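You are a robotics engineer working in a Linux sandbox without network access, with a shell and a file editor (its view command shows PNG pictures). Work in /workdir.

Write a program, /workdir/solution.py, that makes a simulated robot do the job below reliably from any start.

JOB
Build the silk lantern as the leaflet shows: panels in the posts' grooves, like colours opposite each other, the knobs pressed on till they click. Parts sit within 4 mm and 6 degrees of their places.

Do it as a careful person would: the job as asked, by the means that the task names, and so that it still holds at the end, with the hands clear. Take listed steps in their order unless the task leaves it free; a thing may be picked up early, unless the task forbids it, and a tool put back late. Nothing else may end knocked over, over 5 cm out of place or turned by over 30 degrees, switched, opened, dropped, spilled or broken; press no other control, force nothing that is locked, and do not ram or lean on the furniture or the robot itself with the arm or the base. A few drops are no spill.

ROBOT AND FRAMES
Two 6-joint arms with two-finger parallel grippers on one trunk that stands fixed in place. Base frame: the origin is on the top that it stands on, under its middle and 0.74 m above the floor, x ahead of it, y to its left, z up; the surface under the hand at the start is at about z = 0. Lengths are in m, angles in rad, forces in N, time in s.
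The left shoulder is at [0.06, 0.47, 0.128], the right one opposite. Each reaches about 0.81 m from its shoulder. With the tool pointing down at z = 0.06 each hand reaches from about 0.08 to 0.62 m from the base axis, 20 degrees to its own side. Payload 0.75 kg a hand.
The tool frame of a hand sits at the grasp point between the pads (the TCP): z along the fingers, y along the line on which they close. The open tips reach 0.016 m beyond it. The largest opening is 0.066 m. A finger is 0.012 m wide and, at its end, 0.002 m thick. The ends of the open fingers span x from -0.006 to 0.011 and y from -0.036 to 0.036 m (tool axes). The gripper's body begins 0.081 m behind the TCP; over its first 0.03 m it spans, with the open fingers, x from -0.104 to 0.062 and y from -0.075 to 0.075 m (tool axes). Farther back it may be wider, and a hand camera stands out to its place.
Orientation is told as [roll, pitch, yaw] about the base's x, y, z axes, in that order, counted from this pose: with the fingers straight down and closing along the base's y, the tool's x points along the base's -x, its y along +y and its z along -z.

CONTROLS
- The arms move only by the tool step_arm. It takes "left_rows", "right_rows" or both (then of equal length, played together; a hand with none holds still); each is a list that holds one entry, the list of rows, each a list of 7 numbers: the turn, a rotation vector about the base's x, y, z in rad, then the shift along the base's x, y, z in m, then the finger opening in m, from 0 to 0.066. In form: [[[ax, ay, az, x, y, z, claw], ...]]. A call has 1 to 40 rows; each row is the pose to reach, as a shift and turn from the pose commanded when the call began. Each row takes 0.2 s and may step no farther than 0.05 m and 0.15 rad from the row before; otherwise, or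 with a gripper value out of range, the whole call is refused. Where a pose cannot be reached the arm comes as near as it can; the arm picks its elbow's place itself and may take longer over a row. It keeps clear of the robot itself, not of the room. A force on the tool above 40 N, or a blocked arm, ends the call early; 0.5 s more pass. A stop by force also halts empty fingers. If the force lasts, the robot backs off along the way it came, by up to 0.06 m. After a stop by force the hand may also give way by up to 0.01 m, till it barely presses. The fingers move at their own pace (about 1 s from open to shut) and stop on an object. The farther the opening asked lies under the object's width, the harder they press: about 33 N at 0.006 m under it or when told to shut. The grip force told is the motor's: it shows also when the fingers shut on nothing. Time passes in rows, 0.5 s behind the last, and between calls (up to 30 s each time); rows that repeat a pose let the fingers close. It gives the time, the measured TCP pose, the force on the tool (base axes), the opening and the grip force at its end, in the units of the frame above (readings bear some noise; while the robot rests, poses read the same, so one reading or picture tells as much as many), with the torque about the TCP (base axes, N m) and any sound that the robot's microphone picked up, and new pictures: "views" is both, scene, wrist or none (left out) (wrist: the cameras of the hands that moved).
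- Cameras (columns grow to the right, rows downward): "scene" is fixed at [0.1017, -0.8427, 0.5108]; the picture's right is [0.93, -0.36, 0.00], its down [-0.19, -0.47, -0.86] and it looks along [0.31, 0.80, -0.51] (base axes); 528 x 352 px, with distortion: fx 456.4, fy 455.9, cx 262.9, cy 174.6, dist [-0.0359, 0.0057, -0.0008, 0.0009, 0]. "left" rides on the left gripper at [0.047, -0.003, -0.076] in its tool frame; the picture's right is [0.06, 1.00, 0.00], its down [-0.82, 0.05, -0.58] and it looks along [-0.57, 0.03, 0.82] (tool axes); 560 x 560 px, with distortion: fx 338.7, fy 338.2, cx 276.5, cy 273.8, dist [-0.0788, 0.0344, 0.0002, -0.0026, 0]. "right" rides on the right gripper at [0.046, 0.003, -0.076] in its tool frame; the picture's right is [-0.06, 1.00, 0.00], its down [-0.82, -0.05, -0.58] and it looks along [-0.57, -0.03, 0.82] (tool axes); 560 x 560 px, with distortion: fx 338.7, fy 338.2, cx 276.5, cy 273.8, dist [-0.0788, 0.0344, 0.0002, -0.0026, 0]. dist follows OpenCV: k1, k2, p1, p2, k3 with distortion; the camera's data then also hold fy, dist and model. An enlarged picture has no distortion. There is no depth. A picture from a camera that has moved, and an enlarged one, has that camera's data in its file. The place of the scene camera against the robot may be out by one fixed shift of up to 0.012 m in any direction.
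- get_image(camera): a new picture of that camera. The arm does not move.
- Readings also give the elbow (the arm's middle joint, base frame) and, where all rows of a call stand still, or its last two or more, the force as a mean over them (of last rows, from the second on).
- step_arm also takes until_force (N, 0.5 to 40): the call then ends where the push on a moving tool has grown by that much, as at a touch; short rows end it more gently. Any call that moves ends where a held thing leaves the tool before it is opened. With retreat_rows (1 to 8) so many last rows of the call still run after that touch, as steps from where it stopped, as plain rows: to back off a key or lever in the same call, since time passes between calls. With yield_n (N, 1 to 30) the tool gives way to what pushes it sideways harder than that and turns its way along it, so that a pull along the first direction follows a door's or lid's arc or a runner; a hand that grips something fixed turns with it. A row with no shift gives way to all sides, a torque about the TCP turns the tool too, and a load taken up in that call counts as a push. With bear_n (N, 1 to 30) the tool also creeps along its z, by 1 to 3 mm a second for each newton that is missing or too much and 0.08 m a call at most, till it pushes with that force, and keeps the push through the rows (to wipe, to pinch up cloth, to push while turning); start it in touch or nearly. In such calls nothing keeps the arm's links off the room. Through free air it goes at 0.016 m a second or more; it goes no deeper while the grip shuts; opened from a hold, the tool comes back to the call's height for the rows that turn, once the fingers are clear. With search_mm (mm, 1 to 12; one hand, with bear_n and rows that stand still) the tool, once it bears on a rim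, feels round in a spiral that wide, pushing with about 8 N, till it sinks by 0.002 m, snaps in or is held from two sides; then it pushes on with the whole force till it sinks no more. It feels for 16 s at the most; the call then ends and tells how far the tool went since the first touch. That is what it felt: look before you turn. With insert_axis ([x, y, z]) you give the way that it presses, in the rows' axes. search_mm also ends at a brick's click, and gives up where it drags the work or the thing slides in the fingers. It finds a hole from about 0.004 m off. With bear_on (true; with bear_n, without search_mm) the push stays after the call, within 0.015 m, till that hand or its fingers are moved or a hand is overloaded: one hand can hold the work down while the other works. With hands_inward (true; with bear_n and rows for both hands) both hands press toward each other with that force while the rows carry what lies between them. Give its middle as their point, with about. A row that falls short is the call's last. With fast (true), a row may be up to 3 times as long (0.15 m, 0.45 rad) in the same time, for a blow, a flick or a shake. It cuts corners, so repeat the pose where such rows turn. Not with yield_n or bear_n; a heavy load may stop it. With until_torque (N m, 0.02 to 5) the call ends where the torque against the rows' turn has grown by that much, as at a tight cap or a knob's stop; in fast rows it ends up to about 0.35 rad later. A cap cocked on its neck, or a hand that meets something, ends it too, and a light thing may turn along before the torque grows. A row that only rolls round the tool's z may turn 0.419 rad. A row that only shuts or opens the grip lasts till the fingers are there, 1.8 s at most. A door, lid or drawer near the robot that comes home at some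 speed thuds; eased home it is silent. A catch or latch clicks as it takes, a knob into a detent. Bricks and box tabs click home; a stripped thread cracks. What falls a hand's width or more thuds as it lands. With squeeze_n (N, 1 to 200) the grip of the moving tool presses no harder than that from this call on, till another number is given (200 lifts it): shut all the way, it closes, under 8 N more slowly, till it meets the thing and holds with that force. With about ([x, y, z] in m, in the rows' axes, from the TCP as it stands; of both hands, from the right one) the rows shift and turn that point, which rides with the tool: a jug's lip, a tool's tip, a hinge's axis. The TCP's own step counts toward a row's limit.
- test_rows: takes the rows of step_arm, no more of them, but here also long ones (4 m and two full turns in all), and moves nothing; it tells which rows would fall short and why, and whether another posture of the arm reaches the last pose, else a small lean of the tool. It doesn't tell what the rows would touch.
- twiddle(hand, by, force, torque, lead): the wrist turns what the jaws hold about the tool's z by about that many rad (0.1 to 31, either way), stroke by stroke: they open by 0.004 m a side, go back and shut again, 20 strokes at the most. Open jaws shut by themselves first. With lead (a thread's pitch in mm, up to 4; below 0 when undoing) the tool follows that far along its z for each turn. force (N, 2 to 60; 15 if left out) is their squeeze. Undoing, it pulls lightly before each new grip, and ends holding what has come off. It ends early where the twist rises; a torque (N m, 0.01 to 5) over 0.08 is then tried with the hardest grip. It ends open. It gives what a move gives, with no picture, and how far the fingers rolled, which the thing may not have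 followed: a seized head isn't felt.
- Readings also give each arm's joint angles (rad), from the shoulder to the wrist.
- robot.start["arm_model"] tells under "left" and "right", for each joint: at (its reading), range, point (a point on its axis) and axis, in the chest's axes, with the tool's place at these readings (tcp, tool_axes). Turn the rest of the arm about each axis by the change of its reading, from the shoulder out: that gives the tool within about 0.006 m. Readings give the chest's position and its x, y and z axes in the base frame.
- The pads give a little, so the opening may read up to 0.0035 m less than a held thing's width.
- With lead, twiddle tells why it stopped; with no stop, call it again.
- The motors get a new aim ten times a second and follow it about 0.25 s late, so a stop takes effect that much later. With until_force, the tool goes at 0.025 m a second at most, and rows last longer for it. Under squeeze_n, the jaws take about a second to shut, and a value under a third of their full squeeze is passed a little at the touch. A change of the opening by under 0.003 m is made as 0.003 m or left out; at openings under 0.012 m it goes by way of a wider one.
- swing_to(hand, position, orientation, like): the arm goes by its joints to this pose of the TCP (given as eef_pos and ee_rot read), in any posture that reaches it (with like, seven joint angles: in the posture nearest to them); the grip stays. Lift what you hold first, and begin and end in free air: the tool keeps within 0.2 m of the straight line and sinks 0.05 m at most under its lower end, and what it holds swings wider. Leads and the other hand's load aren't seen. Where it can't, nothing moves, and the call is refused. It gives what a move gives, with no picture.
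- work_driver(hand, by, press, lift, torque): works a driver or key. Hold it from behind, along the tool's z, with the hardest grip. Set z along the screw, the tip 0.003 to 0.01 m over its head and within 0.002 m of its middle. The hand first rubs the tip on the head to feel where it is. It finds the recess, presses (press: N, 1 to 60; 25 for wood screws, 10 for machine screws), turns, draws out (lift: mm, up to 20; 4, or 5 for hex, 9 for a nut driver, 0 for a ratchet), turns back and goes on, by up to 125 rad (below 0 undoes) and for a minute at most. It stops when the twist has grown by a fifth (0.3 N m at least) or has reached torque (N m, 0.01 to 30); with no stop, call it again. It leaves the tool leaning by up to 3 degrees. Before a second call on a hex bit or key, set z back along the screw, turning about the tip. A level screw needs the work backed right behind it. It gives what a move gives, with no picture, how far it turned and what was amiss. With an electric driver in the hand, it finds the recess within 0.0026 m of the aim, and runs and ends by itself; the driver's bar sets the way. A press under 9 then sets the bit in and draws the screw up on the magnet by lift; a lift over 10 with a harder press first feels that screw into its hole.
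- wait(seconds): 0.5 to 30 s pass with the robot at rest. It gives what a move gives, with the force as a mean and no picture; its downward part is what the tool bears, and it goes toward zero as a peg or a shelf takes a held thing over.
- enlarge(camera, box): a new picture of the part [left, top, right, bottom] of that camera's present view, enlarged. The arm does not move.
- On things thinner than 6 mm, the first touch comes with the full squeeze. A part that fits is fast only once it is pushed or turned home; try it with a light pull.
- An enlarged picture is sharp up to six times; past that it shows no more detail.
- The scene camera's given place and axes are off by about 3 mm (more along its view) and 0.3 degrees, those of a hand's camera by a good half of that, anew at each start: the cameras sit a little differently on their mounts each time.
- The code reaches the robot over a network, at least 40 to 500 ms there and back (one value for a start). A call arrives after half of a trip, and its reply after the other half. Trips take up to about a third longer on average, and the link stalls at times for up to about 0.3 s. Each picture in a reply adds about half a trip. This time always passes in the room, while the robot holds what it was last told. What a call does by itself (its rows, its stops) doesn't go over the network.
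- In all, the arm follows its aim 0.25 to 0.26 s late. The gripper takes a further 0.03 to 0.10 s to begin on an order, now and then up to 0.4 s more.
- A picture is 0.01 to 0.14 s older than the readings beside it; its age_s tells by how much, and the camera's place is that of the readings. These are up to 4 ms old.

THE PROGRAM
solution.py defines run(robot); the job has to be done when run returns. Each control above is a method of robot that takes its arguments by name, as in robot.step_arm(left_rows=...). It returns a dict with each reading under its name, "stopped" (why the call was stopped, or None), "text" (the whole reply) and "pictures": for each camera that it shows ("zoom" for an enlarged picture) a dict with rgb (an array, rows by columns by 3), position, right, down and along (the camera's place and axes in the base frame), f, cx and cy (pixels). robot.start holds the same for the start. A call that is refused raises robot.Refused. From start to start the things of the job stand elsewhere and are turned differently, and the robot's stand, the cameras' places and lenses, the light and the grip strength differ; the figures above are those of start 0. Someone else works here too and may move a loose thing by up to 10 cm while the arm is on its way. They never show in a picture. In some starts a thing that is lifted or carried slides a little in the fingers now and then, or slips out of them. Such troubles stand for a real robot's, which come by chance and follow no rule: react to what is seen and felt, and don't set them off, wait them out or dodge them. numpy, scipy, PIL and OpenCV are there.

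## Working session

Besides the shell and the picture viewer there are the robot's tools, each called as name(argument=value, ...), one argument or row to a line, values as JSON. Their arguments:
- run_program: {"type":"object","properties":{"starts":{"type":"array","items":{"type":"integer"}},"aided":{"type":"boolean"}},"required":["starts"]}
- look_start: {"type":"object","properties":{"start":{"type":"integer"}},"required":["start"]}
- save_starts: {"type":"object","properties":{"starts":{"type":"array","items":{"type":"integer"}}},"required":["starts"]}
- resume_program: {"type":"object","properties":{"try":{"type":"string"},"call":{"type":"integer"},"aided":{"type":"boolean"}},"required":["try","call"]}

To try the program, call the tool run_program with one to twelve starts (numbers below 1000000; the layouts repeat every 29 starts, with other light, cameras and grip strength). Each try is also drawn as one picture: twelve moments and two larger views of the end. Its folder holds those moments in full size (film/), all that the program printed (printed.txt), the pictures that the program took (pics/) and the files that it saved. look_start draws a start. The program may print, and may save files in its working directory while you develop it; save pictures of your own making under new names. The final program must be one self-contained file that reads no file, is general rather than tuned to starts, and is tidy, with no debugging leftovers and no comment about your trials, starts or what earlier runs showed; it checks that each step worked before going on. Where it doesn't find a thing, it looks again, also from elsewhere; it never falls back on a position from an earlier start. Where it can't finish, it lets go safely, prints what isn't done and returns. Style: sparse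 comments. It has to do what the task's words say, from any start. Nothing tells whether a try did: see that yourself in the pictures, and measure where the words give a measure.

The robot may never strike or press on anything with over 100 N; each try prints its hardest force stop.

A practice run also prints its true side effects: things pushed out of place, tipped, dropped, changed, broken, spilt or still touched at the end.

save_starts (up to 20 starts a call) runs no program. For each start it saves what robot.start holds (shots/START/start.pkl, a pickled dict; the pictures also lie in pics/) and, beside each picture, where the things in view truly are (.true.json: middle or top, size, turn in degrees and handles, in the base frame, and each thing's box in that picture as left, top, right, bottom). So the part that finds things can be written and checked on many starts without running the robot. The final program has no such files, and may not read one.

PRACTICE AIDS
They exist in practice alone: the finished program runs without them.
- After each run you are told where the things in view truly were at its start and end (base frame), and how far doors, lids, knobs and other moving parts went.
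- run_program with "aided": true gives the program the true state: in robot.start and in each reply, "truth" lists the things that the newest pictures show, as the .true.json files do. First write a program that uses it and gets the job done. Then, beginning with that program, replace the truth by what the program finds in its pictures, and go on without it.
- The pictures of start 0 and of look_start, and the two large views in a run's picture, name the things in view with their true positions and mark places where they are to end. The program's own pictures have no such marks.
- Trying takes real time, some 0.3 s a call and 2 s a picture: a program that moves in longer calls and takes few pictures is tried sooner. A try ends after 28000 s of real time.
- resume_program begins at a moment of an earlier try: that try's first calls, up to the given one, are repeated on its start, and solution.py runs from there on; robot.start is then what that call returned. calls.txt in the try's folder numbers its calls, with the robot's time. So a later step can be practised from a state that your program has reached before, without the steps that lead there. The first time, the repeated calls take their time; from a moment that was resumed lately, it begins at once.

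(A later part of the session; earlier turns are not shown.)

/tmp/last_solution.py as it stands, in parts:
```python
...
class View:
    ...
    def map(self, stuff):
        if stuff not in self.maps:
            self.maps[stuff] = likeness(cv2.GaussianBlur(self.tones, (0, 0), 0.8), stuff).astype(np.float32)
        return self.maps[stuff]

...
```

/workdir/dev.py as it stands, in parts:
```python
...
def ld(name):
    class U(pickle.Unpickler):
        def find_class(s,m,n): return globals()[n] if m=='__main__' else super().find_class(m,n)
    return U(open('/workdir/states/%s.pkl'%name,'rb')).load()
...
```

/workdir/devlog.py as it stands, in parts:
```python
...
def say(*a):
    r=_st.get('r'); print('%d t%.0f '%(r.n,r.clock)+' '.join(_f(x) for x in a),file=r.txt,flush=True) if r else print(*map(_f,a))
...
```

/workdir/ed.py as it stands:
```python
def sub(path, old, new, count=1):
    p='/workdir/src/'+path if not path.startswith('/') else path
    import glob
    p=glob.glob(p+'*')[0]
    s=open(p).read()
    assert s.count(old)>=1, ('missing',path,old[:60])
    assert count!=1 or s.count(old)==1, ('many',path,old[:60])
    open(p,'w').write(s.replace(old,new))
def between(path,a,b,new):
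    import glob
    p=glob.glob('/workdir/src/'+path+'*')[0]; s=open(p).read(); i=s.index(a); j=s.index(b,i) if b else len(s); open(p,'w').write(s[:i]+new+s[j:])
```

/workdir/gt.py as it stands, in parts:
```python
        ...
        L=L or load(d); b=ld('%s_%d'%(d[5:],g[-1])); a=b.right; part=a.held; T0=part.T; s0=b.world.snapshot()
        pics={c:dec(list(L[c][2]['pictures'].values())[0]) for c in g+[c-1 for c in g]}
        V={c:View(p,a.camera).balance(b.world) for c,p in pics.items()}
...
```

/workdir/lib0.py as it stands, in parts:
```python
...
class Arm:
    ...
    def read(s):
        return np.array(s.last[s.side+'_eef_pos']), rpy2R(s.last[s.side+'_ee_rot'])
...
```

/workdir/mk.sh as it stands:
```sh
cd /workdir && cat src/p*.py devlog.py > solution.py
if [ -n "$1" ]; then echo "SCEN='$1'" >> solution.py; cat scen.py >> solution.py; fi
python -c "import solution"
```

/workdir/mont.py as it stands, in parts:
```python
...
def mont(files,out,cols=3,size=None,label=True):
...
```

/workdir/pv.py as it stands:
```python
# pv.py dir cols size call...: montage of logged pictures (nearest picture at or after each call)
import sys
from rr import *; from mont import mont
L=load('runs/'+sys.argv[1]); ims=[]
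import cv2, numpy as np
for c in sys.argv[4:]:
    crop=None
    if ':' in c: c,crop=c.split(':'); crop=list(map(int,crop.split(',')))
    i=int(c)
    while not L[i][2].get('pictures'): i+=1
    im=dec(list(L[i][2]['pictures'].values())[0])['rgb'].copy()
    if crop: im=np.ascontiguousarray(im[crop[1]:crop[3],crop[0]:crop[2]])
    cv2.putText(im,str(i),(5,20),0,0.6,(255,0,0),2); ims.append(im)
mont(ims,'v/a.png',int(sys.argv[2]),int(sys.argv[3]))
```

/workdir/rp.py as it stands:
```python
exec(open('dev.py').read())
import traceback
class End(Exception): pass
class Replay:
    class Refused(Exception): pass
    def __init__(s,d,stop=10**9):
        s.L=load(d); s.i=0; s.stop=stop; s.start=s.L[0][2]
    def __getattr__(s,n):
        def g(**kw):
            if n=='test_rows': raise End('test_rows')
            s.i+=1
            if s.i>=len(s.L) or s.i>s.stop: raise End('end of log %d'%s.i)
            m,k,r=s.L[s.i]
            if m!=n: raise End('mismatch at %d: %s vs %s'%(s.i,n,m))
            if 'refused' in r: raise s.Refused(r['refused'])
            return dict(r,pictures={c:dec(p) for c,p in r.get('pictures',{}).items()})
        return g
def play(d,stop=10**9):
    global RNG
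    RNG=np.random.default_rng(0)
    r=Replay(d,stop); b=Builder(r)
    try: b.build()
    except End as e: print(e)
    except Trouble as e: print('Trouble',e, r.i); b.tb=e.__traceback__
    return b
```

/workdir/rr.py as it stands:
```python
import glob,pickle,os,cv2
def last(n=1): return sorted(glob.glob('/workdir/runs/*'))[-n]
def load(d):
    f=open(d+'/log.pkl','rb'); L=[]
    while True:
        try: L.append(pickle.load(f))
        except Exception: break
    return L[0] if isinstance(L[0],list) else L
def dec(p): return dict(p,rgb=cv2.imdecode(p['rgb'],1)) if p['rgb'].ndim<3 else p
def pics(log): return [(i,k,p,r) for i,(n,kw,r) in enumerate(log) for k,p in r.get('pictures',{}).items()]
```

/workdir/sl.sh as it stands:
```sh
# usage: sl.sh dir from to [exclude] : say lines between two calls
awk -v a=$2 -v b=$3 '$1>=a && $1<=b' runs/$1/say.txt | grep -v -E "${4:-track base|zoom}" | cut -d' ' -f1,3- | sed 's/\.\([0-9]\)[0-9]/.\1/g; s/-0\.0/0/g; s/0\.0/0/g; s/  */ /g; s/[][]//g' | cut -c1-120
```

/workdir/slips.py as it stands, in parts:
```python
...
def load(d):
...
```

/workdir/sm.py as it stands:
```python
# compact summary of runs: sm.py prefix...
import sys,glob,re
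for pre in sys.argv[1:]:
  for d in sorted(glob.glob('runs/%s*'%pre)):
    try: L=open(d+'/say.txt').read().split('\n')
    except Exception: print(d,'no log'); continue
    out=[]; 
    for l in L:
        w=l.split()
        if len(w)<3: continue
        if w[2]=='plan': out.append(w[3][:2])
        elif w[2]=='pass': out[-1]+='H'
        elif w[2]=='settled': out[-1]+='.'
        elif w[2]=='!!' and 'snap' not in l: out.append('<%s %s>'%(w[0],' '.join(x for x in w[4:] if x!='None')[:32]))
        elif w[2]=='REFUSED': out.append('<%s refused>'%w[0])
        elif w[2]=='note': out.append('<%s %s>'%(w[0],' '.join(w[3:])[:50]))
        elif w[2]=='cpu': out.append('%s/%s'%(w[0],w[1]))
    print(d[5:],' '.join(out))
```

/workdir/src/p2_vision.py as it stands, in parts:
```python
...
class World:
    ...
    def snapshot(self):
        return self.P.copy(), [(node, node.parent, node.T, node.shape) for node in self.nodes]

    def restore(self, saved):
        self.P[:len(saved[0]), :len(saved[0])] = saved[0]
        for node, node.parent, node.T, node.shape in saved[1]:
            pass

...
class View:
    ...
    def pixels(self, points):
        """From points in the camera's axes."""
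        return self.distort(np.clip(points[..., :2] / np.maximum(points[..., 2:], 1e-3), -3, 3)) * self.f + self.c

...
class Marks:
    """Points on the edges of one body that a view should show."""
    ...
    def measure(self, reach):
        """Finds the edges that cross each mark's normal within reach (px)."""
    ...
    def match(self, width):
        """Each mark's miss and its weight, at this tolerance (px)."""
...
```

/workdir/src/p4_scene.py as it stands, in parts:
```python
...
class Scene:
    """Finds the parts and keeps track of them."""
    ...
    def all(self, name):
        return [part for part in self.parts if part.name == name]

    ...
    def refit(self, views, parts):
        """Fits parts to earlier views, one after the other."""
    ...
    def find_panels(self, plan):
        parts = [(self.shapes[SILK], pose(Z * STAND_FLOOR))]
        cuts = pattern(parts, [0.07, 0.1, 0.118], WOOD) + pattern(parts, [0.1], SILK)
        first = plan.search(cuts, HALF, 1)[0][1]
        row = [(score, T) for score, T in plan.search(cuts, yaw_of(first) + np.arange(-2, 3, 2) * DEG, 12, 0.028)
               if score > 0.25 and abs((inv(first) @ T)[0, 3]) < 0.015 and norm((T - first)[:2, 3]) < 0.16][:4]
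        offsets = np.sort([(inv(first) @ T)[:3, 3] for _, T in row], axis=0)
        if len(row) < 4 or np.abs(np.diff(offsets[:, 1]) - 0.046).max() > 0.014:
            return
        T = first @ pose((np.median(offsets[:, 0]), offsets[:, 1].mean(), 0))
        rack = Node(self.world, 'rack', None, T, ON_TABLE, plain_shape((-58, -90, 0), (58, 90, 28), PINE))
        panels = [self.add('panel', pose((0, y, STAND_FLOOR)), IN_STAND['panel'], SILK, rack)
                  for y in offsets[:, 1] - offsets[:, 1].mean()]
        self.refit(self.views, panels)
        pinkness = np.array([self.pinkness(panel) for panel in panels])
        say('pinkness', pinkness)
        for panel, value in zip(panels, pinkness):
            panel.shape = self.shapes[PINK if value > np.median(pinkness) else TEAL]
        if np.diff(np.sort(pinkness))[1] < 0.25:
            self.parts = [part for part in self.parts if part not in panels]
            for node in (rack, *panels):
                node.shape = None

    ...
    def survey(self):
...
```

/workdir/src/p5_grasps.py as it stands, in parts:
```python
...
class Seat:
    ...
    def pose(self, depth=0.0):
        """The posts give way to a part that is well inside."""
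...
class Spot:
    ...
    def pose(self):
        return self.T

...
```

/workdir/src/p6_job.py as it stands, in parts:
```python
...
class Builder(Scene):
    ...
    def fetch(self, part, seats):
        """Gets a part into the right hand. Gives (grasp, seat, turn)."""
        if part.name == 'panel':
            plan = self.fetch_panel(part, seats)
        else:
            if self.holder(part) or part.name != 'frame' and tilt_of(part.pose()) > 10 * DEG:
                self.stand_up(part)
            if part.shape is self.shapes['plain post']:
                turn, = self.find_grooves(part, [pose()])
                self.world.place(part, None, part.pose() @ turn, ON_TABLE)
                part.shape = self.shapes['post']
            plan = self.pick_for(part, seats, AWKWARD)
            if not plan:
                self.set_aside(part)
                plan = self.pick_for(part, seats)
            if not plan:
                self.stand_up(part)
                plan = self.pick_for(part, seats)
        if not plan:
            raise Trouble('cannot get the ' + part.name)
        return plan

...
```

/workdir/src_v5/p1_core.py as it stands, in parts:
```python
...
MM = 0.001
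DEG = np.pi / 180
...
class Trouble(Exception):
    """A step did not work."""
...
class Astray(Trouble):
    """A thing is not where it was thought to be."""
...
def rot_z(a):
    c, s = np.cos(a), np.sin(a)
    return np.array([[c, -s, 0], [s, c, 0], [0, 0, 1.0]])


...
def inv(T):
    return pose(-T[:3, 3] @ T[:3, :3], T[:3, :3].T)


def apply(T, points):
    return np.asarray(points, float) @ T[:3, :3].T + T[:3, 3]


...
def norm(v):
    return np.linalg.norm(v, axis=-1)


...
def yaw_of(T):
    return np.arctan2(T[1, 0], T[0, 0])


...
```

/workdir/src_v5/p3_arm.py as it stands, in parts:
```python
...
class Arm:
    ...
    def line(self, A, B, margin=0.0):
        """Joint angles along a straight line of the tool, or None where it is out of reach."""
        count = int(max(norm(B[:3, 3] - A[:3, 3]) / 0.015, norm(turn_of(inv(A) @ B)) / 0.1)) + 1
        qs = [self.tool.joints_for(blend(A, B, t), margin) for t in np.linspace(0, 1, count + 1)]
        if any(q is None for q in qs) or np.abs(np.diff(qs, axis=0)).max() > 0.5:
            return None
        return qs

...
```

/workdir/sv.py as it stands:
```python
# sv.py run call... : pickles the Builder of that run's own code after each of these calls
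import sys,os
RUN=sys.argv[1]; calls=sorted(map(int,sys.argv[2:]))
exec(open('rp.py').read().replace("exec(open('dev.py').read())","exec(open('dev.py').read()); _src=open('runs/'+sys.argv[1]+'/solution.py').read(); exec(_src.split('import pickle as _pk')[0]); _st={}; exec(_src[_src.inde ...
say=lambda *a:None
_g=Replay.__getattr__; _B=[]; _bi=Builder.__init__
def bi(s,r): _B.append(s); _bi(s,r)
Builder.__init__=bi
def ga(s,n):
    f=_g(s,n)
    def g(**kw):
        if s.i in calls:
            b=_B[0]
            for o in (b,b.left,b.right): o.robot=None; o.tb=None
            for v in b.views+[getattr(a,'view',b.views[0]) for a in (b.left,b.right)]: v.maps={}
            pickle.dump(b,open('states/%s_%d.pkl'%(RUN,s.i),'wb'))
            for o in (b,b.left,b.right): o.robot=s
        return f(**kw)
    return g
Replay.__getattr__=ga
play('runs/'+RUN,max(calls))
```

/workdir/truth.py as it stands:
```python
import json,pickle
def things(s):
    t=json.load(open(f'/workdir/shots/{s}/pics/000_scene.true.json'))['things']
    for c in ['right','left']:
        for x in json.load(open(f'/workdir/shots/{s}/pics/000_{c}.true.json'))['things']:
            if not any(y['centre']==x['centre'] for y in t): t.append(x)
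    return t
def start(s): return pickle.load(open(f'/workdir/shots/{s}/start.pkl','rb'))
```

View /workdir/v/a.png

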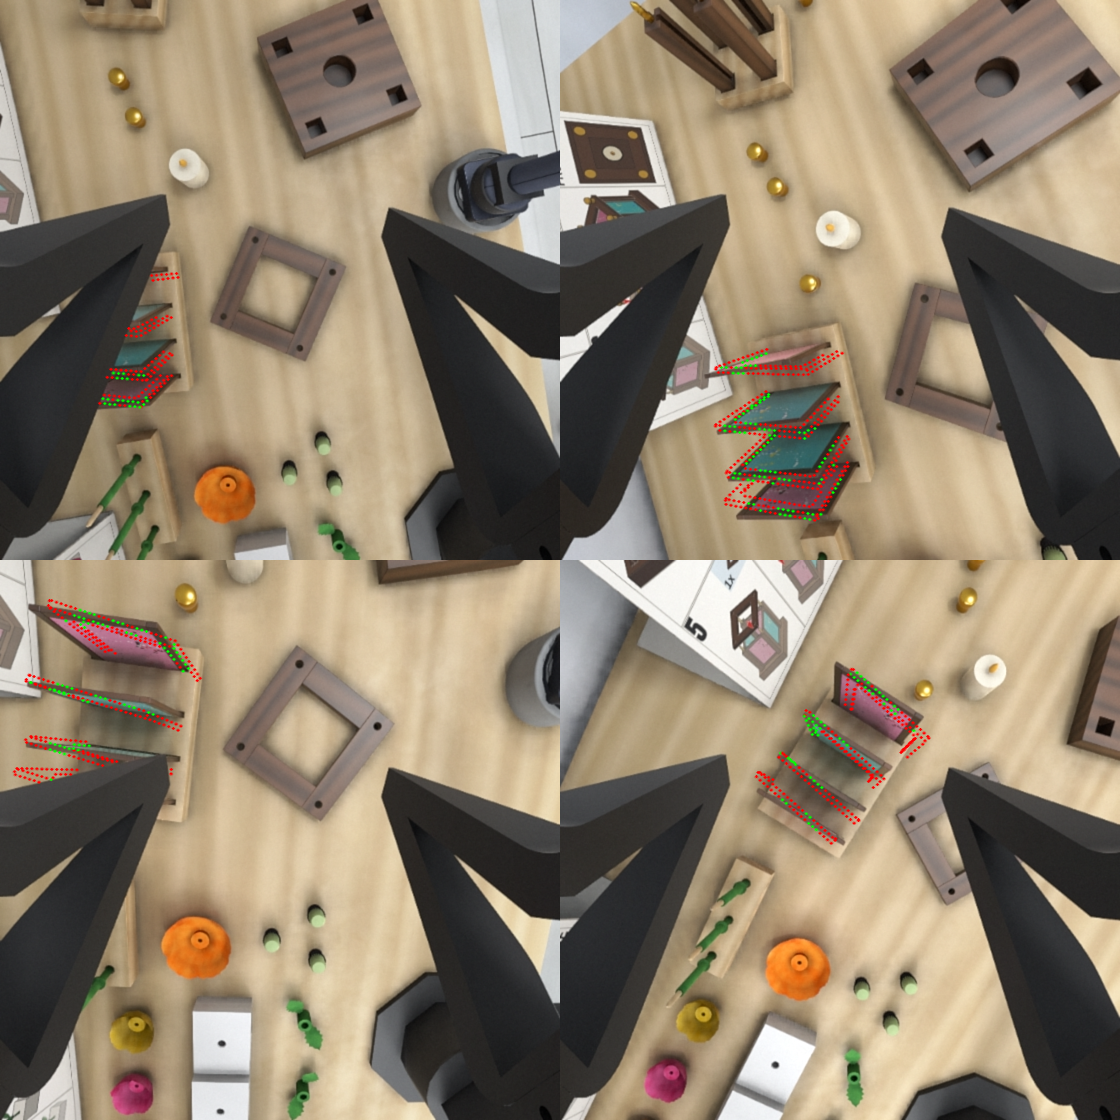

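```bash
cd /workdir && export OMP_NUM_THREADS=1; cat > rk.py <<'EOF'
# replays surveys with the present code; prints the rack's fit
exec(open('rp.py').read())
import time
class Done(Exception): pass
def fg(s,*a): raise Done()
Scene.find_grooves=fg
for d in sys.argv[1:]:
    RNG=np.random.default_rng(0)
    r=Replay(d,60); b=Builder(r); t=time.process_time()
    try: b.survey()
    except (Done,End,Trouble) as e: pass
    ps=b.all('panel')
    if len(ps)<4: print(d[-3:],'none',r.i,end=' | '); continue
    q=[]
    for v in b.views:
        n=v.camera.parent; k=n.q; n.q=v.q
        for p in ps:
            m=Marks(b.world,v,p)
            if len(m): m.measure(4); m.match(1.0); q+=list(m.quality>0.25)
        n.q=k
    mid=np.array([apply(p.T,p.shape.middle) for p in ps]); mid=mid[np.argsort(mid[:,1])]
    print(d[-3:],'%.2f'%np.mean(q),np.round(np.sort(np.diff(mid[:,1]))*1000).astype(int),'%.0f'%((yaw_of(ps[0].pose())/DEG+90)%180-90),end=' | ',flush=True)
EOF
time (python rk.py runs/049* runs/050* > /tmp/r1.txt & python rk.py runs/051* runs/052* > /tmp/r2.txt; wait); cat /tmp/r1.txt /tmp/r2.txt
```

```text
116 0.85 [42 46 50] 12 | 117 0.73 [42 46 50] -6 | 118 0.73 [42 46 51] -3 | 119 0.81 [42 46 50] 6 | 120 0.85 [42 46 50] 4 | 121 0.75 [42 47 50] 6 | 122 0.77 [41 45 51] 18 | 123 0.83 [41 47 50] -5 | 124 0.83 [42 45 51] -9 | 125 0.84 [42 46 50] 24 | 126 0.85 [42 46 51] -8 | 127 0.84 [42 46 51] 4 | 128 0.85 [41 46 50] -7 | 129 0.82 [42 46 51] 1 | 130 0.83 [42 46 50] -2 | 131 0.74 [42 46 51] 2 | 132 0.47 [41 47 51] -13 | 133 0.83 [42 46 50] -18 | 134 0.29 [30 45 54] -15 | 135 0.82 [42 46 50] -2 | 136 0.79 [42 46 50] -1 | 137 0.74 [42 47 49] -24 | 138 0.86 [42 46 50] 10 | 139 0.81 [42 47 50] -2 | 
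real	4m40.484s
user	8m58.647s
sys	0m3.838s
```

```bash
cd /workdir && export OMP_NUM_THREADS=1; cat > /tmp/e.py <<'EOF'
from ed import *
sub('p4','''        self.refit(self.views, panels)
        pinkness =''','''        saved, results = self.world.snapshot(), []
        for swing in (0, -5, 5, -10, 10):
            self.world.restore(saved)
            rack.T = T @ pose(R=rot_z(swing * DEG))
            shares, marks = self.refit(self.views[::-1], panels).T
            results.append((shares @ marks / (marks.sum() + 1), self.world.snapshot()))
            if results[-1][0] > 0.7:
                break
        say('rack', [result[0] for result in results])
        self.world.restore(max(results, key=lambda result: result[0])[1])
        pinkness =''')
sub('p6','''            raise Trouble('cannot get the ' + part.name)''','''            raise Astray(part, 'is hard to get at')''')
EOF
PYTHONPATH=. python /tmp/e.py; grep -n "class Astray" -A8 src/p1_core.py; sed -i "s/^import time/import time\ndef say(*a):\n    if a[0]=='rack': print(np.round(a[1],2),end='')/" rk.py; (python rk.py runs/049* runs/050* > /tmp/r1.txt & python rk.py runs/051* runs/052* > /tmp/r2.txt; wait); cat /tmp/r1.txt /tmp/r2.txt
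```

```text
30:class Astray(Trouble):
31-    """A thing is not where it was thought to be."""
32-
33-    def __init__(self, thing, how='is not in its place'):
34-        super().__init__('the %s %s' % (thing.name, how))
35-        self.thing = thing
36-
37-
38-# ---------------------------------------------------------------- poses
[0.89]116 0.85 [42 46 50] 12 | [0.86]117 0.75 [42 45 50] -6 | [0.85]118 0.73 [42 46 50] -3 | [0.86]119 0.81 [42 46 51] 6 | [0.85]120 0.85 [42 46 50] 4 | [0.83]121 0.74 [41 47 50] 6 | [0.88]122 0.82 [42 46 51] 18 | [0.87]123 0.84 [41 46 50] -5 | [0.87]124 0.84 [42 45 50] -9 | [0.88]125 0.82 [41 46 50] 24 | [0.88]126 0.85 [42 46 51] -8 | [0.88]127 0.86 [42 46 51] 4 | [0.86]128 0.83 [38 50 51] -7 | [0.88]129 0.82 [42 46 50] 1 | [0.89]130 0.86 [41 46 50] -2 | [0.85]131 0.78 [42 46 50] 2 | [0.79]132 0.75 [40 45 52] -13 | [0.89]133 0.83 [42 46 51] -18 | [0.85]134 0.81 [42 46 51] -5 | [0.92]135 0.88 [42 46 50] -2 | [0.86]136 0.79 [42 46 50] -1 | [0.82]137 0.82 [42 46 51] -24 | [0.92]138 0.88 [41 46 50] 10 | [0.81]139 0.75 [43 46 50] -2 | 
```

```bash
cd /workdir && ./mk.sh && rm -rf src_v5 && cp -r src src_v5
```

```text
(no output)
```

run_program(
  starts=[140,141,142,143,144,163],
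)

```text
start 140: the program ran to its end; ended at 1443 s after 672 calls; force stops 0; side effects: none; picture: runs/053_start140/film.png
truly, at the start (base frame, m): lantern base middle [0.374, -0.194, 0.015], turned 95.0 degrees; battery candle middle [0.175, -0.19, 0.033], turned 134.0 degrees; grooved post middle [0.346, -0.407, 0.088], turned -84.0 degrees; grooved post middle [0.352, -0.467, 0.088], turned 6.0 degrees; grooved post middle [0.411, -0.461, 0.088], turned -84.0 degrees; grooved post middle [0.405, -0.401, 0.088], turned -174.0 degrees; pink silk panel middle [0.434, 0.138, 0.065], turned -13.0 degrees; teal silk panel middle [0.424, 0.098, 0.065], turned -13.0 degrees; pink silk panel middle [0.403, 0.003, 0.065], turned -13.0 degrees; teal silk panel middle [0.414, 0.053, 0.065], turned -13.0 degrees; lantern frame middle [0.191, 0.094, 0.006], turned 34.0 degrees; brass knob middle [0.121, -0.128, 0.013], turned 118.0 degrees; brass knob middle [0.248, -0.221, 0.013], turned 84.0 degrees; brass knob middle [0.219, -0.065, 0.013], turned 11.0 degrees; brass knob middle [0.485, -0.286, 0.013], turned 92.0 degrees; panel holder middle [0.419, 0.073, 0.014], turned -103.0 degrees
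truly, at the end (base frame, m): lantern base middle [0.374, -0.194, 0.015], turned 95.0 degrees; grooved post middle [0.316, -0.145, 0.088], turned -85.0 degrees; grooved post middle [0.324, -0.253, 0.088], turned 5.0 degrees; grooved post middle [0.432, -0.244, 0.088], turned 94.0 degrees; grooved post middle [0.423, -0.136, 0.088], turned -175.0 degrees; pink silk panel middle [0.37, -0.14, 0.087], turned -175.0 degrees; teal silk panel middle [0.428, -0.191, 0.087], turned -86.0 degrees; pink silk panel middle [0.378, -0.249, 0.087], turned -175.0 degrees; teal silk panel middle [0.32, -0.199, 0.087], turned -86.0 degrees; lantern frame middle [0.374, -0.194, 0.151], turned 4.0 degrees; brass knob middle [0.316, -0.145, 0.17], turned 90.0 degrees; brass knob middle [0.325, -0.253, 0.17], turned -63.0 degrees; brass knob middle [0.432, -0.244, 0.17], turned -33.0 degrees; brass knob middle [0.423, -0.136, 0.17], turned 66.0 degrees; stepped block middle [0.315, 0.55, 0.027], turned -90.0 degrees; post holder middle [0.378, -0.434, 0.014], turned -84.0 degrees
Setback: the knob is not in its place

start 141: the program ran to its end; ended at 1495 s after 678 calls; force stops 0; side effects: none; picture: runs/053_start141/film.png
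truly, at the start (base frame, m): lantern base middle [0.178, -0.215, 0.015], turned -88.0 degrees; battery candle middle [0.385, -0.24, 0.033], turned -159.0 degrees; grooved post middle [0.303, -0.308, 0.088], turned -87.0 degrees; grooved post middle [0.307, -0.368, 0.088], turned 3.0 degrees; grooved post middle [0.366, -0.364, 0.088], turned -87.0 degrees; grooved post middle [0.363, -0.305, 0.088], turned -177.0 degrees; pink silk panel middle [0.489, 0.14, 0.065], turned 0.0 degrees; teal silk panel middle [0.489, 0.099, 0.065], turned 0.0 degrees; pink silk panel middle [0.49, 0.002, 0.065], turned 0.0 degrees; teal silk panel middle [0.49, 0.053, 0.065], turned 0.0 degrees; lantern frame middle [0.258, 0.036, 0.006], turned -17.0 degrees; brass knob middle [0.302, -0.418, 0.013], turned -12.0 degrees; brass knob middle [0.45, -0.512, 0.013], turned -33.0 degrees; brass knob middle [0.326, -0.092, 0.013], turned 32.0 degrees; brass knob middle [0.549, -0.422, 0.013], turned 142.0 degrees; poppy stem middle [0.5, 0.357, 0.075], turned -90.0 degrees
truly, at the end (base frame, m): lantern base middle [0.178, -0.215, 0.015], turned -88.0 degrees; grooved post middle [0.126, -0.271, 0.088], turned 2.0 degrees; grooved post middle [0.234, -0.267, 0.088], turned 92.0 degrees; grooved post middle [0.122, -0.163, 0.088], turned -88.0 degrees; pink silk panel middle [0.233, -0.213, 0.087], turned -88.0 degrees; teal silk panel middle [0.176, -0.161, 0.087], turned -178.0 degrees; pink silk panel middle [0.125, -0.216, 0.087], turned -88.0 degrees; teal silk panel middle [0.18, -0.269, 0.087], turned -179.0 degrees; lantern frame middle [0.179, -0.215, 0.151], turned 2.0 degrees; brass knob middle [0.122, -0.163, 0.17], turned 12.0 degrees; brass knob middle [0.234,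 -0.267, 0.17], turned 18.0 degrees; brass knob middle [0.127, -0.271, 0.17], turned -125.0 degrees; leaf collar middle [0.26, 0.435, 0.011], turned -60.0 degrees; leaf collar middle [0.255, 0.55, 0.011], turned -108.0 degrees; stepped block middle [0.365, 0.55, 0.027], turned -90.0 degrees; seed head middle [0.25, 0.345, 0.016], turned 90.0 degrees
Setback: the knob slipped out of the hand

start 142: the program ran to its end; ended at 1152 s after 646 calls; force stops 0; side effects: none; picture: runs/053_start142/film.png
truly, at the start (base frame, m): lantern base middle [0.304, -0.181, 0.015], turned -82.0 degrees; battery candle middle [0.371, -0.484, 0.033], turned 50.0 degrees; grooved post middle [0.405, -0.321, 0.088], turned -92.0 degrees; grooved post middle [0.403, -0.381, 0.088], turned -2.0 degrees; grooved post middle [0.463, -0.383, 0.088], turned -92.0 degrees; grooved post middle [0.465, -0.323, 0.088], turned 178.0 degrees; pink silk panel middle [0.407, 0.1, 0.065], turned -5.0 degrees; teal silk panel middle [0.404, 0.059, 0.065], turned -5.0 degrees; pink silk panel middle [0.396, -0.038, 0.065], turned -5.0 degrees; teal silk panel middle [0.4, 0.013, 0.065], turned -5.0 degrees; lantern frame middle [0.191, 0.074, 0.006], turned -59.0 degrees; brass knob middle [0.33, -0.311, 0.013], turned 146.0 degrees; brass knob middle [0.236, -0.358, 0.013], turned -7.0 degrees; brass knob middle [0.493, -0.175, 0.013], turned 54.0 degrees; brass knob middle [0.477, -0.094, 0.013], turned 123.0 degrees; panel holder middle [0.402, 0.033, 0.014], turned -95.0 degrees
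truly, at the end (base frame, m): lantern base middle [0.305, -0.181, 0.015], turned -82.0 degrees; grooved post middle [0.244, -0.135, 0.088], turned -82.0 degrees; grooved post middle [0.259, -0.242, 0.088], turned 8.0 degrees; grooved post middle [0.351, -0.119, 0.088], turned -172.0 degrees; grooved post middle [0.366, -0.227, 0.088], turned 98.0 degrees; pink silk panel middle [0.297, -0.126, 0.087], turned -172.0 degrees; pink silk panel middle [0.312, -0.235, 0.087], turned 8.0 degrees; teal silk panel middle [0.251, -0.188, 0.087], turned -82.0 degrees; lantern frame middle [0.305, -0.18, 0.151], turned -82.0 degrees; brass knob middle [0.244, -0.135, 0.17], turned -58.0 degrees; brass knob middle [0.258, -0.242, 0.17], turned 14.0 degrees; brass knob middle [0.366, -0.227, 0.17], turned 31.0 degrees; brass knob middle [0.351, -0.119, 0.17], turned 147.0 degrees; leaf collar middle [0.26, 0.435, 0.011], turned -60.0 degrees; leaf collar middle [0.255, 0.55, 0.011], turned -108.0 degrees; stepped block middle [0.365, 0.55, 0.027], turned -90.0 degrees

start 143: the program ran to its end; ended at 1572 s after 767 calls; force stops 0; side effects: none; picture: runs/053_start143/film.png
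truly, at the start (base frame, m): lantern base middle [0.257, -0.177, 0.015], turned 64.0 degrees; battery candle middle [0.449, -0.237, 0.033], turned -3.0 degrees; grooved post middle [0.451, -0.366, 0.088], turned -107.0 degrees; grooved post middle [0.434, -0.423, 0.088], turned -17.0 degrees; grooved post middle [0.491, -0.441, 0.088], turned -107.0 degrees; grooved post middle [0.509, -0.384, 0.088], turned 163.0 degrees; pink silk panel middle [0.429, 0.162, 0.065], turned -2.0 degrees; teal silk panel middle [0.427, 0.12, 0.065], turned -2.0 degrees; pink silk panel middle [0.424, 0.024, 0.065], turned -2.0 degrees; teal silk panel middle [0.425, 0.074, 0.065], turned -2.0 degrees; lantern frame middle [0.144, 0.018, 0.006], turned 95.0 degrees; brass knob middle [0.126, -0.346, 0.013], turned -104.0 degrees; brass knob middle [0.656, -0.437, 0.013], turned -174.0 degrees; brass knob middle [0.246, -0.344, 0.013], turned -125.0 degrees; poppy stem middle [0.5, 0.357, 0.075], turned -90.0 degrees; stepped block middle [0.365, 0.55, 0.027], turned -90.0 degrees
truly, at the end (base frame, m): lantern base middle [0.258, -0.178, 0.015], turned 64.0 degrees; grooved post middle [0.185, -0.202, 0.088], turned -26.0 degrees; grooved post middle [0.282, -0.25, 0.088], turned 64.0 degrees; grooved post middle [0.233, -0.105, 0.088], turned -116.0 degrees; grooved post middle [0.33, -0.153, 0.088], turned 154.0 degrees; pink silk panel middle [0.307, -0.201, 0.087], turned -116.0 degrees; teal silk panel middle [0.434, -0.113, 0.002], turned 61.0 degrees; pink silk panel middle [0.209, -0.154, 0.087], turned -116.0 degrees; teal silk panel middle [0.234, -0.226, 0.087], turned 154.0 degrees; lantern frame middle [0.258, -0.177, 0.151], turned 64.0 degrees; brass knob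 middle [0.185, -0.202, 0.17], turned 69.0 degrees; brass knob middle [0.233, -0.105, 0.17], turned 86.0 degrees; brass knob middle [0.33, -0.153, 0.17], turned -127.0 degrees; brass knob middle [0.282, -0.25, 0.17], turned -55.0 degrees; leaf collar middle [0.26, 0.435, 0.011], turned -60.0 degrees; leaf collar middle [0.255, 0.55, 0.011], turned -108.0 degrees
Setback: the frame slipped out of the hand
Setback: no free way for the right arm
Setback: the knob slipped out of the hand

start 144: the program ran to its end; ended at 1322 s after 656 calls; force stops 0; side effects: none; picture: runs/053_start144/film.png
truly, at the start (base frame, m): lantern base middle [0.415, -0.232, 0.015], turned -171.0 degrees; battery candle middle [0.593, -0.51, 0.033], turned 42.0 degrees; grooved post middle [0.432, -0.404, 0.088], turned -93.0 degrees; grooved post middle [0.429, -0.464, 0.088], turned -3.0 degrees; grooved post middle [0.489, -0.467, 0.088], turned -93.0 degrees; grooved post middle [0.492, -0.407, 0.088], turned 177.0 degrees; pink silk panel middle [0.492, 0.131, 0.065], turned -36.0 degrees; teal silk panel middle [0.467, 0.097, 0.065], turned -36.0 degrees; pink silk panel middle [0.41, 0.019, 0.065], turned -36.0 degrees; teal silk panel middle [0.44, 0.06, 0.065], turned -36.0 degrees; lantern frame middle [0.206, -0.111, 0.006], turned 70.0 degrees; brass knob middle [0.332, -0.436, 0.013], turned -16.0 degrees; brass knob middle [0.298, -0.292, 0.013], turned -94.0 degrees; brass knob middle [0.212, -0.472, 0.013], turned -8.0 degrees; brass knob middle [0.333, -0.392, 0.013], turned 144.0 degrees; stepped block middle [0.365, 0.55, 0.027], turned -90.0 degrees
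truly, at the end (base frame, m): lantern base middle [0.415, -0.232, 0.015], turned -171.0 degrees; grooved post middle [0.353, -0.188, 0.088], turned -81.0 degrees; grooved post middle [0.37, -0.295, 0.088], turned 10.0 degrees; grooved post middle [0.46, -0.17, 0.088], turned -170.0 degrees; grooved post middle [0.477, -0.277, 0.088], turned 100.0 degrees; pink silk panel middle [0.406, -0.179, 0.087], turned -171.0 degrees; teal silk panel middle [0.468, -0.224, 0.087], turned -81.0 degrees; pink silk panel middle [0.424, -0.287, 0.087], turned -171.0 degrees; teal silk panel middle [0.361, -0.242, 0.087], turned -81.0 degrees; lantern frame middle [0.415, -0.232, 0.151], turned 10.0 degrees; brass knob middle [0.353, -0.188, 0.17], turned 24.0 degrees; brass knob middle [0.46, -0.17, 0.17], turned -7.0 degrees; brass knob middle [0.37, -0.295, 0.17], turned 16.0 degrees; brass knob middle [0.477, -0.277, 0.17], turned 139.0 degrees; leaf collar middle [0.26, 0.435, 0.011], turned -60.0 degrees; stepped block middle [0.365, 0.55, 0.027], turned -90.0 degrees

start 163: the program ran to its end; ended at 1242 s after 652 calls; force stops 0; side effects: none; picture: runs/053_start163/film.png
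truly, at the start (base frame, m): lantern base middle [0.144, -0.18, 0.015], turned 11.0 degrees; battery candle middle [0.35, -0.1, 0.033], turned -28.0 degrees; grooved post middle [0.364, -0.321, 0.088], turned -106.0 degrees; grooved post middle [0.348, -0.379, 0.088], turned -16.0 degrees; grooved post middle [0.405, -0.395, 0.088], turned -106.0 degrees; grooved post middle [0.422, -0.337, 0.088], turned 164.0 degrees; pink silk panel middle [0.466, 0.146, 0.065], turned -6.0 degrees; teal silk panel middle [0.462, 0.105, 0.065], turned -6.0 degrees; pink silk panel middle [0.452, 0.009, 0.065], turned -6.0 degrees; teal silk panel middle [0.457, 0.059, 0.065], turned -6.0 degrees; lantern frame middle [0.274, 0.077, 0.006], turned 56.0 degrees; brass knob middle [0.42, -0.239, 0.013], turned -85.0 degrees; brass knob middle [0.408, -0.058, 0.013], turned 92.0 degrees; brass knob middle [0.409, -0.184, 0.013], turned 9.0 degrees; brass knob middle [0.293, -0.402, 0.013], turned 177.0 degrees; stepped block middle [0.365, 0.55, 0.027], turned -90.0 degrees
truly, at the end (base frame, m): lantern base middle [0.144, -0.18, 0.015], turned 11.0 degrees; grooved post middle [0.101, -0.243, 0.088], turned 11.0 degrees; grooved post middle [0.207, -0.222, 0.088], turned 101.0 degrees; grooved post middle [0.186, -0.117, 0.088], turned -169.0 degrees; pink silk panel middle [0.197, -0.17, 0.087], turned -79.0 degrees; teal silk panel middle [0.133, -0.127, 0.087], turned -169.0 degrees; pink silk panel middle [0.091, -0.189, 0.087], turned -79.0 degrees; teal silk panel middle [0.154, -0.232, 0.087], turned -169.0 degrees; lantern frame middle [0.144, -0.18, 0.151], turned 10.0 degrees; brass knob middle [0.207, -0.222, 0.17], turned -58.0 degrees; brass knob middle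 [0.101, -0.243, 0.17], turned 118.0 degrees; brass knob middle [0.186, -0.117, 0.17], turned 33.0 degrees; brass knob middle [0.081, -0.137, 0.17], turned -111.0 degrees; leaf collar middle [0.26, 0.435, 0.011], turned -60.0 degrees; leaf collar middle [0.255, 0.55, 0.011], turned -108.0 degrees; stepped block middle [0.365, 0.55, 0.027], turned -90.0 degrees
```

```bash
cd /workdir && python sm.py 053 | cut -c1-700
```

```text
053_start140 ca. po. po. po. po. paH. paH. paH. paH. fr. kn. kn. kn <583 the knob is not in its place> <592 found knob 1.78 [164.44 -92.38 11.18] 2.06> <594 found knob 1.79 [163.79 -92.43 11.29] 2.50> kn. kn. 672/t1443
053_start141 ca. po. po. po. po. paH. paH. paH. paH. fr. kn <546 stopped in row 6 (right hand): t> <547 the knob slipped out of the hand> <557 found knob 1.81 [296.95 -413.13 11.56] 1.61> <557 found knob 1.78 [297.04 -413.26 11.45] 0.98> kn. kn. kn. kn. 678/t1494
053_start142 ca. po. po. po. po. pa. paH. paH. paH. fr. kn. kn. kn. kn. 646/t1152
053_start143 <35 aside False knob right [0.32 -0.33] [-0.13 -0.22 -> ca. po. po. po. po. paH. paH. paH. <439 thud> paH. fr <526 stopped in row 6 (right hand): t> <527 the frame slipped out of the hand> <542 found frame 1.51 [148.93 18.78 5.99] 0.00> <547 found frame 1.30 [148.84 19.18 6.01] 0.00> fr. kn <585 no free way for the right arm> kn. kn. kn <656 stopped in row 14 (right hand): > <657 the knob slipped out of the hand> <667 found knob 1.71 [361.64 -355.80 9.51] 77.46> <671 found knob 1.68 [362.41 -356.23 8.65] 83.69> kn <672 aside True knob right [0.39 -0.48] [1.00 -0.00 -0.> <686 aside False knob right [0.35 -0.45] [0.53 -0.00 -0>. kn. 767/t1572
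053_start144 ca. po. po. po. po. paH. paH. paH. paH. fr. kn. kn. kn. kn. 656/t1322
053_start163 ca. po. po. po. po. paH. paH. paH. paH. fr. kn. kn. kn. kn. 652/t1242
```

```bash
cd /workdir && ./sl.sh 053_start143 380 441 'zoom|track base' | awk '!(/gauge/ && $1==l){print} {l=$1}' | head -60; rm -f v/a.png; python pv.py 053_start143 4 380 405 415 421 425 429 433 437 440
```

```text
382 grip panel 3.4 0.8 -0.8 -1.4 3.2
389 gauge -7.8 6.2 1.6 0.9
389 sight 0 -0.2 0 0.8 0 -3.2
392 gauge -7.8 -8.8 0.3 1.7 0.9 0.7
395 gauge 0 0 0 1.6 0.9 0.6
398 gauge 0 0 0 1.6 0.9 1.0
402 gauge 0 0.1 1.9 1.0
402 sight 0.6 6.2 -0.4 -11.4 0 6.6
408 gauge -0.1 0 1.3 1.0
410 sight 0.5 6.2 -0.4 -11.4 0 6.7
414 gauge -0.1 0.1 1.6 1.0
416 sight 0.5 6.2 -0.4 -11.4 -0.1 6.8
423 settled panel 0 0.2 0 0.2 1.3 0 0.2 1.4
427 gauge -0.5 0 1.8 1.0
427 sight 0.5 6.2 -0.4 -11.4 -0.1 6.8
427 stage 4.2 4.1 3.8 -0.3 0.8 -4.0 -0.3 0.5 -3.8
429 sight 0.5 6.2 -0.4 -11.4 -0.1 6.8
429 stage 8.2 12.7 12.7 -0.3 0.4 -12.7 -0.3 0.1 -12.8
431 sight 0.5 6.2 -0.4 -11.4 -0.1 6.8
431 stage 15.0 15.0 14.9 -0.9 1.1 -14.9 -0.9 1.1 -15.1
433 sight 0.5 6.2 -0.4 -11.4 -0.1 6.8
433 stage 28.0 26.0 26.0 5.7 -0.9 -26.0 5.7 -0.6 -26.0
435 sight 0.5 6.2 -0.4 -11.4 -0.1 6.8
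435 stage 55.0 53.0 53.1 17.9 -5.2 -54.6 17.9 -3.0 -53.1
437 sight 0.5 6.2 -0.4 -11.4 -0.1 6.8
437 stage 115.0 92.6 92.4 20.9 -18.3 -93.3 20.8 -14.9 -92.4
439 !! step_arm None thud 
440 track panel 0.4 67 0.9 1530
440 seated panel 1.4 0 0 0 -0.2 -0.1 0
```

View /workdir/v/a.png

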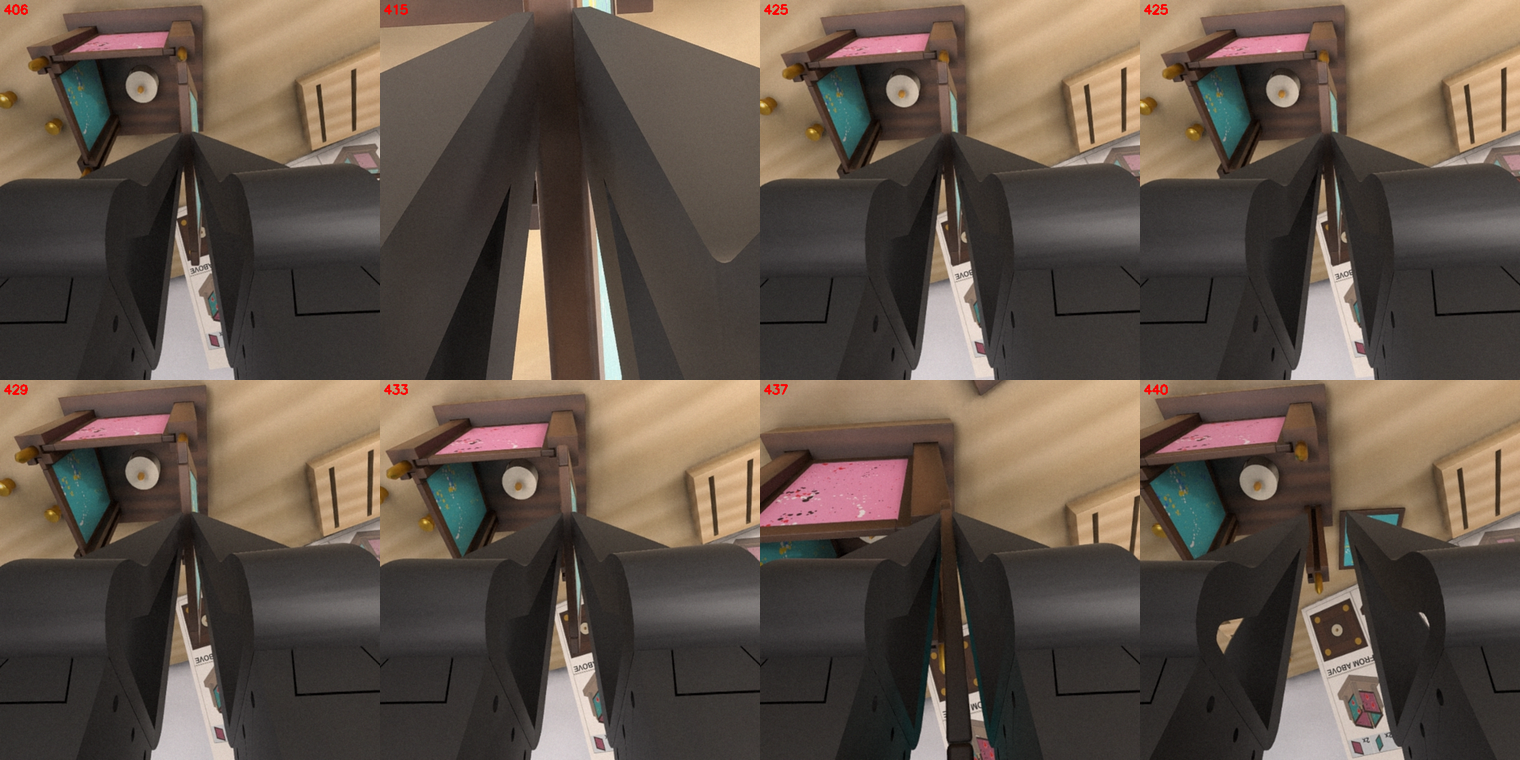

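```bash
cd /workdir && export OMP_NUM_THREADS=1; cat > st.py <<'EOF'
import glob,re,numpy as np,collections
dev=collections.defaultdict(list); seat=collections.defaultdict(list)
for d in sorted(glob.glob('runs/049*')+glob.glob('runs/05*')):
    L=open(d+'/say.txt').read().split('\n'); name=None
    for i,l in enumerate(L):
        w=l.replace('[',' ').replace(']',' ').split()
        if len(w)<4: continue
        if w[2]=='plan': name=w[3]
        if w[2]=='stage':
            v=np.array(w[3:],float); f=v[3:].reshape(-1,3); dev[name,v[0]].append((np.linalg.norm(f[:,:2],axis=1).max(),v[0]-v[2],d[-3:]+':'+w[0]))
        if w[2]=='seated':
            t=L[i-1].replace('[',' ').replace(']',' ').split(); seat[w[3]].append((float(t[4]),float(t[6]),int(t[5]),d[-3:]+':'+w[0]))
for k in sorted(dev):
    a=sorted(dev[k]); print(k,len(a),'side',[(round(float(x[0]),1),x[2]) for x in a[-3:]],'med %.1f'%a[len(a)//2][0],'short',np.round(sorted(x[1] for x in a)[-3:],1))
for k in seat:
    a=sorted(seat[k]); print(k,len(a),[x for x in a[:5]],'med',a[len(a)//2][0],'col',sorted(x[1] for x in a)[:3])
EOF
python st.py; python sv.py 053_start143 386 398 | tail -1; cat > /tmp/o.py <<'EOF'
exec(open('dev.py').read())
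ims=[]
for run,st,cs in (('053_start143',386,(388,391,392)),('053_start143',398,(394,397,398))):
  L=load('runs/'+run); b=ld('%s_%d'%(run,st)); a=b.right; part=a.held
  for c in cs:
    v=View(dec(list(L[c][2]['pictures'].values())[0]),a.camera)
    im=v.rgb.copy(); T=inv(a.camera.T)@part.T
    for x,z in ((-48,0),(48,0),(48,114),(-48,114),(39,114),(-39,114)):
      for y in (-1,1):
        u=v.pixels(apply(T,np.array([(x,4*y,z),(x,9*y,z)])*MM)).astype(int); cv2.line(im,tuple(map(int,u[0])),tuple(map(int,u[1])),(255,0,0) if z else (0,255,0),1)
    cv2.putText(im,'%d'%c,(5,20),0,0.7,(255,0,0),2); ims.append(im)
mont(ims,'v/a.png',3,440)
EOF
rm -f v/a.png; python /tmp/o.py
```

```text
('candle', np.float64(6.0)) 30 side [(1.5, '138:54'), (1.5, '122:58'), (1.5, '134:56')] med 1.0 short [0.9 1.5 1.6]
('candle', np.float64(10.0)) 30 side [(1.1, '133:63'), (1.2, '125:57'), (1.5, '132:58')] med 0.8 short [1.  1.1 1.2]
('candle', np.float64(15.0)) 30 side [(1.3, '124:62'), (1.3, '132:60'), (1.5, '130:61')] med 0.6 short [1.  1.  1.1]
('candle', np.float64(22.0)) 30 side [(1.2, '117:63'), (1.2, '125:61'), (1.3, '132:62')] med 0.5 short [1.1 1.5 1.6]
('frame', np.float64(10.0)) 27 side [(1.7, '127:543'), (2.0, '119:570'), (2.2, '144:510')] med 0.9 short [1.  1.5 1.8]
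('frame', np.float64(14.0)) 27 side [(1.5, '133:572'), (1.7, '119:572'), (2.2, '129:566')] med 0.7 short [1.2 1.2 1.7]
('frame', np.float64(22.0)) 27 side [(1.9, '141:534'), (2.3, '132:527'), (2.8, '163:523')] med 1.1 short [1.5 1.8 1.9]
('knob', np.float64(6.5)) 110 side [(1.9, '123:675'), (2.1, '143:599'), (2.2, '121:646')] med 0.7 short [1.9 2.7 2.8]
('panel', np.float64(4.2)) 122 side [(1.8, '135:283'), (3.3, '139:299'), (9.7, '135:251')] med 0.9 short [2.5 4.2 6.1]
('panel', np.float64(8.2)) 119 side [(1.9, '136:509'), (2.1, '136:432'), (2.1, '124:299')] med 0.7 short [1.9 2.  2.6]
('panel', np.float64(15.0)) 118 side [(2.1, '117:273'), (2.2, '120:329'), (2.2, '128:422')] med 0.8 short [1.5 1.8 2.2]
('panel', np.float64(28.0)) 94 side [(2.3, '144:406'), (2.4, '132:338'), (5.9, '143:433')] med 1.0 short [2.2 2.6 2.7]
('panel', np.float64(50.0)) 23 side [(1.9, '121:486'), (1.9, '117:350'), (1.9, '116:253')] med 1.1 short [0.9 1.1 1.2]
('panel', np.float64(55.0)) 94 side [(2.1, '132:497'), (2.4, '144:408'), (18.7, '143:435')] med 0.9 short [1.5 1.9 2.8]
('panel', np.float64(115.0)) 117 side [(2.7, '137:404'), (3.1, '132:342'), (27.9, '143:437')] med 1.2 short [ 2.2  6.7 22.6]
('post', np.float64(5.5)) 142 side [(3.2, '117:121'), (3.4, '136:116'), (5.4, '128:178')] med 0.8 short [5.6 5.8 6. ]
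('post', np.float64(9.5)) 121 side [(1.5, '130:159'), (1.5, '119:184'), (1.5, '128:192')] med 0.6 short [1.3 1.4 1.6]
('post', np.float64(15.0)) 121 side [(1.4, '144:90'), (2.2, '119:186'), (2.3, '128:194')] med 0.5 short [2.2 2.6 3.6]
('post', np.float64(22.0)) 120 side [(1.5, '128:196'), (1.6, '121:236'), (2.6, '116:167')] med 0.5 short [1.6 1.6 2.2]
candle 30 [(0.98, 0.93, 117, '132:65'), (0.98, 0.94, 123, '126:69'), (0.98, 0.95, 122, '139:75'), (0.98, 0.95, 123, '135:68'), (0.98, 0.96, 118, '130:66')] med 0.99 col [0.91, 0.92, 0.92]
post 120 [(0.61, 0.98, 84, '117:141'), (0.64, 0.98, 81, '134:153'), (0.69, 0.97, 80, '125:166'), (0.73, 0.95, 63, '135:116'), (0.73, 0.97, 83, '144:126')] med 0.91 col [0.83, 0.84, 0.84]
panel 117 [(0.46, 0.96, 67, '143:440'), (0.86, 0.73, 72, '119:472'), (0.87, 0.85, 71, '128:506'), (0.87, 1.0, 70, '134:258'), (0.89, 0.99, 74, '131:268')] med 0.99 col [0.73, 0.75, 0.76]
frame 27 [(0.7, 0.99, 375, '140:515'), (0.7, 0.99, 388, '144:517'), (0.7, 1.0, 381, '116:497'), (0.84, 0.98, 372, '119:577'), (0.85, 0.91, 376, '129:571')] med 0.94 col [0.61, 0.64, 0.67]
knob 108 [(0.93, 0.89, 42, '140:544'), (0.93, 0.89, 46, '129:661'), (0.93, 0.93, 58, '140:671'), (0.94, 0.83, 47, '118:650'), (0.94, 0.85, 50, '127:688')] med 0.98 col [0.78, 0.79, 0.8]
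end of log 399
```

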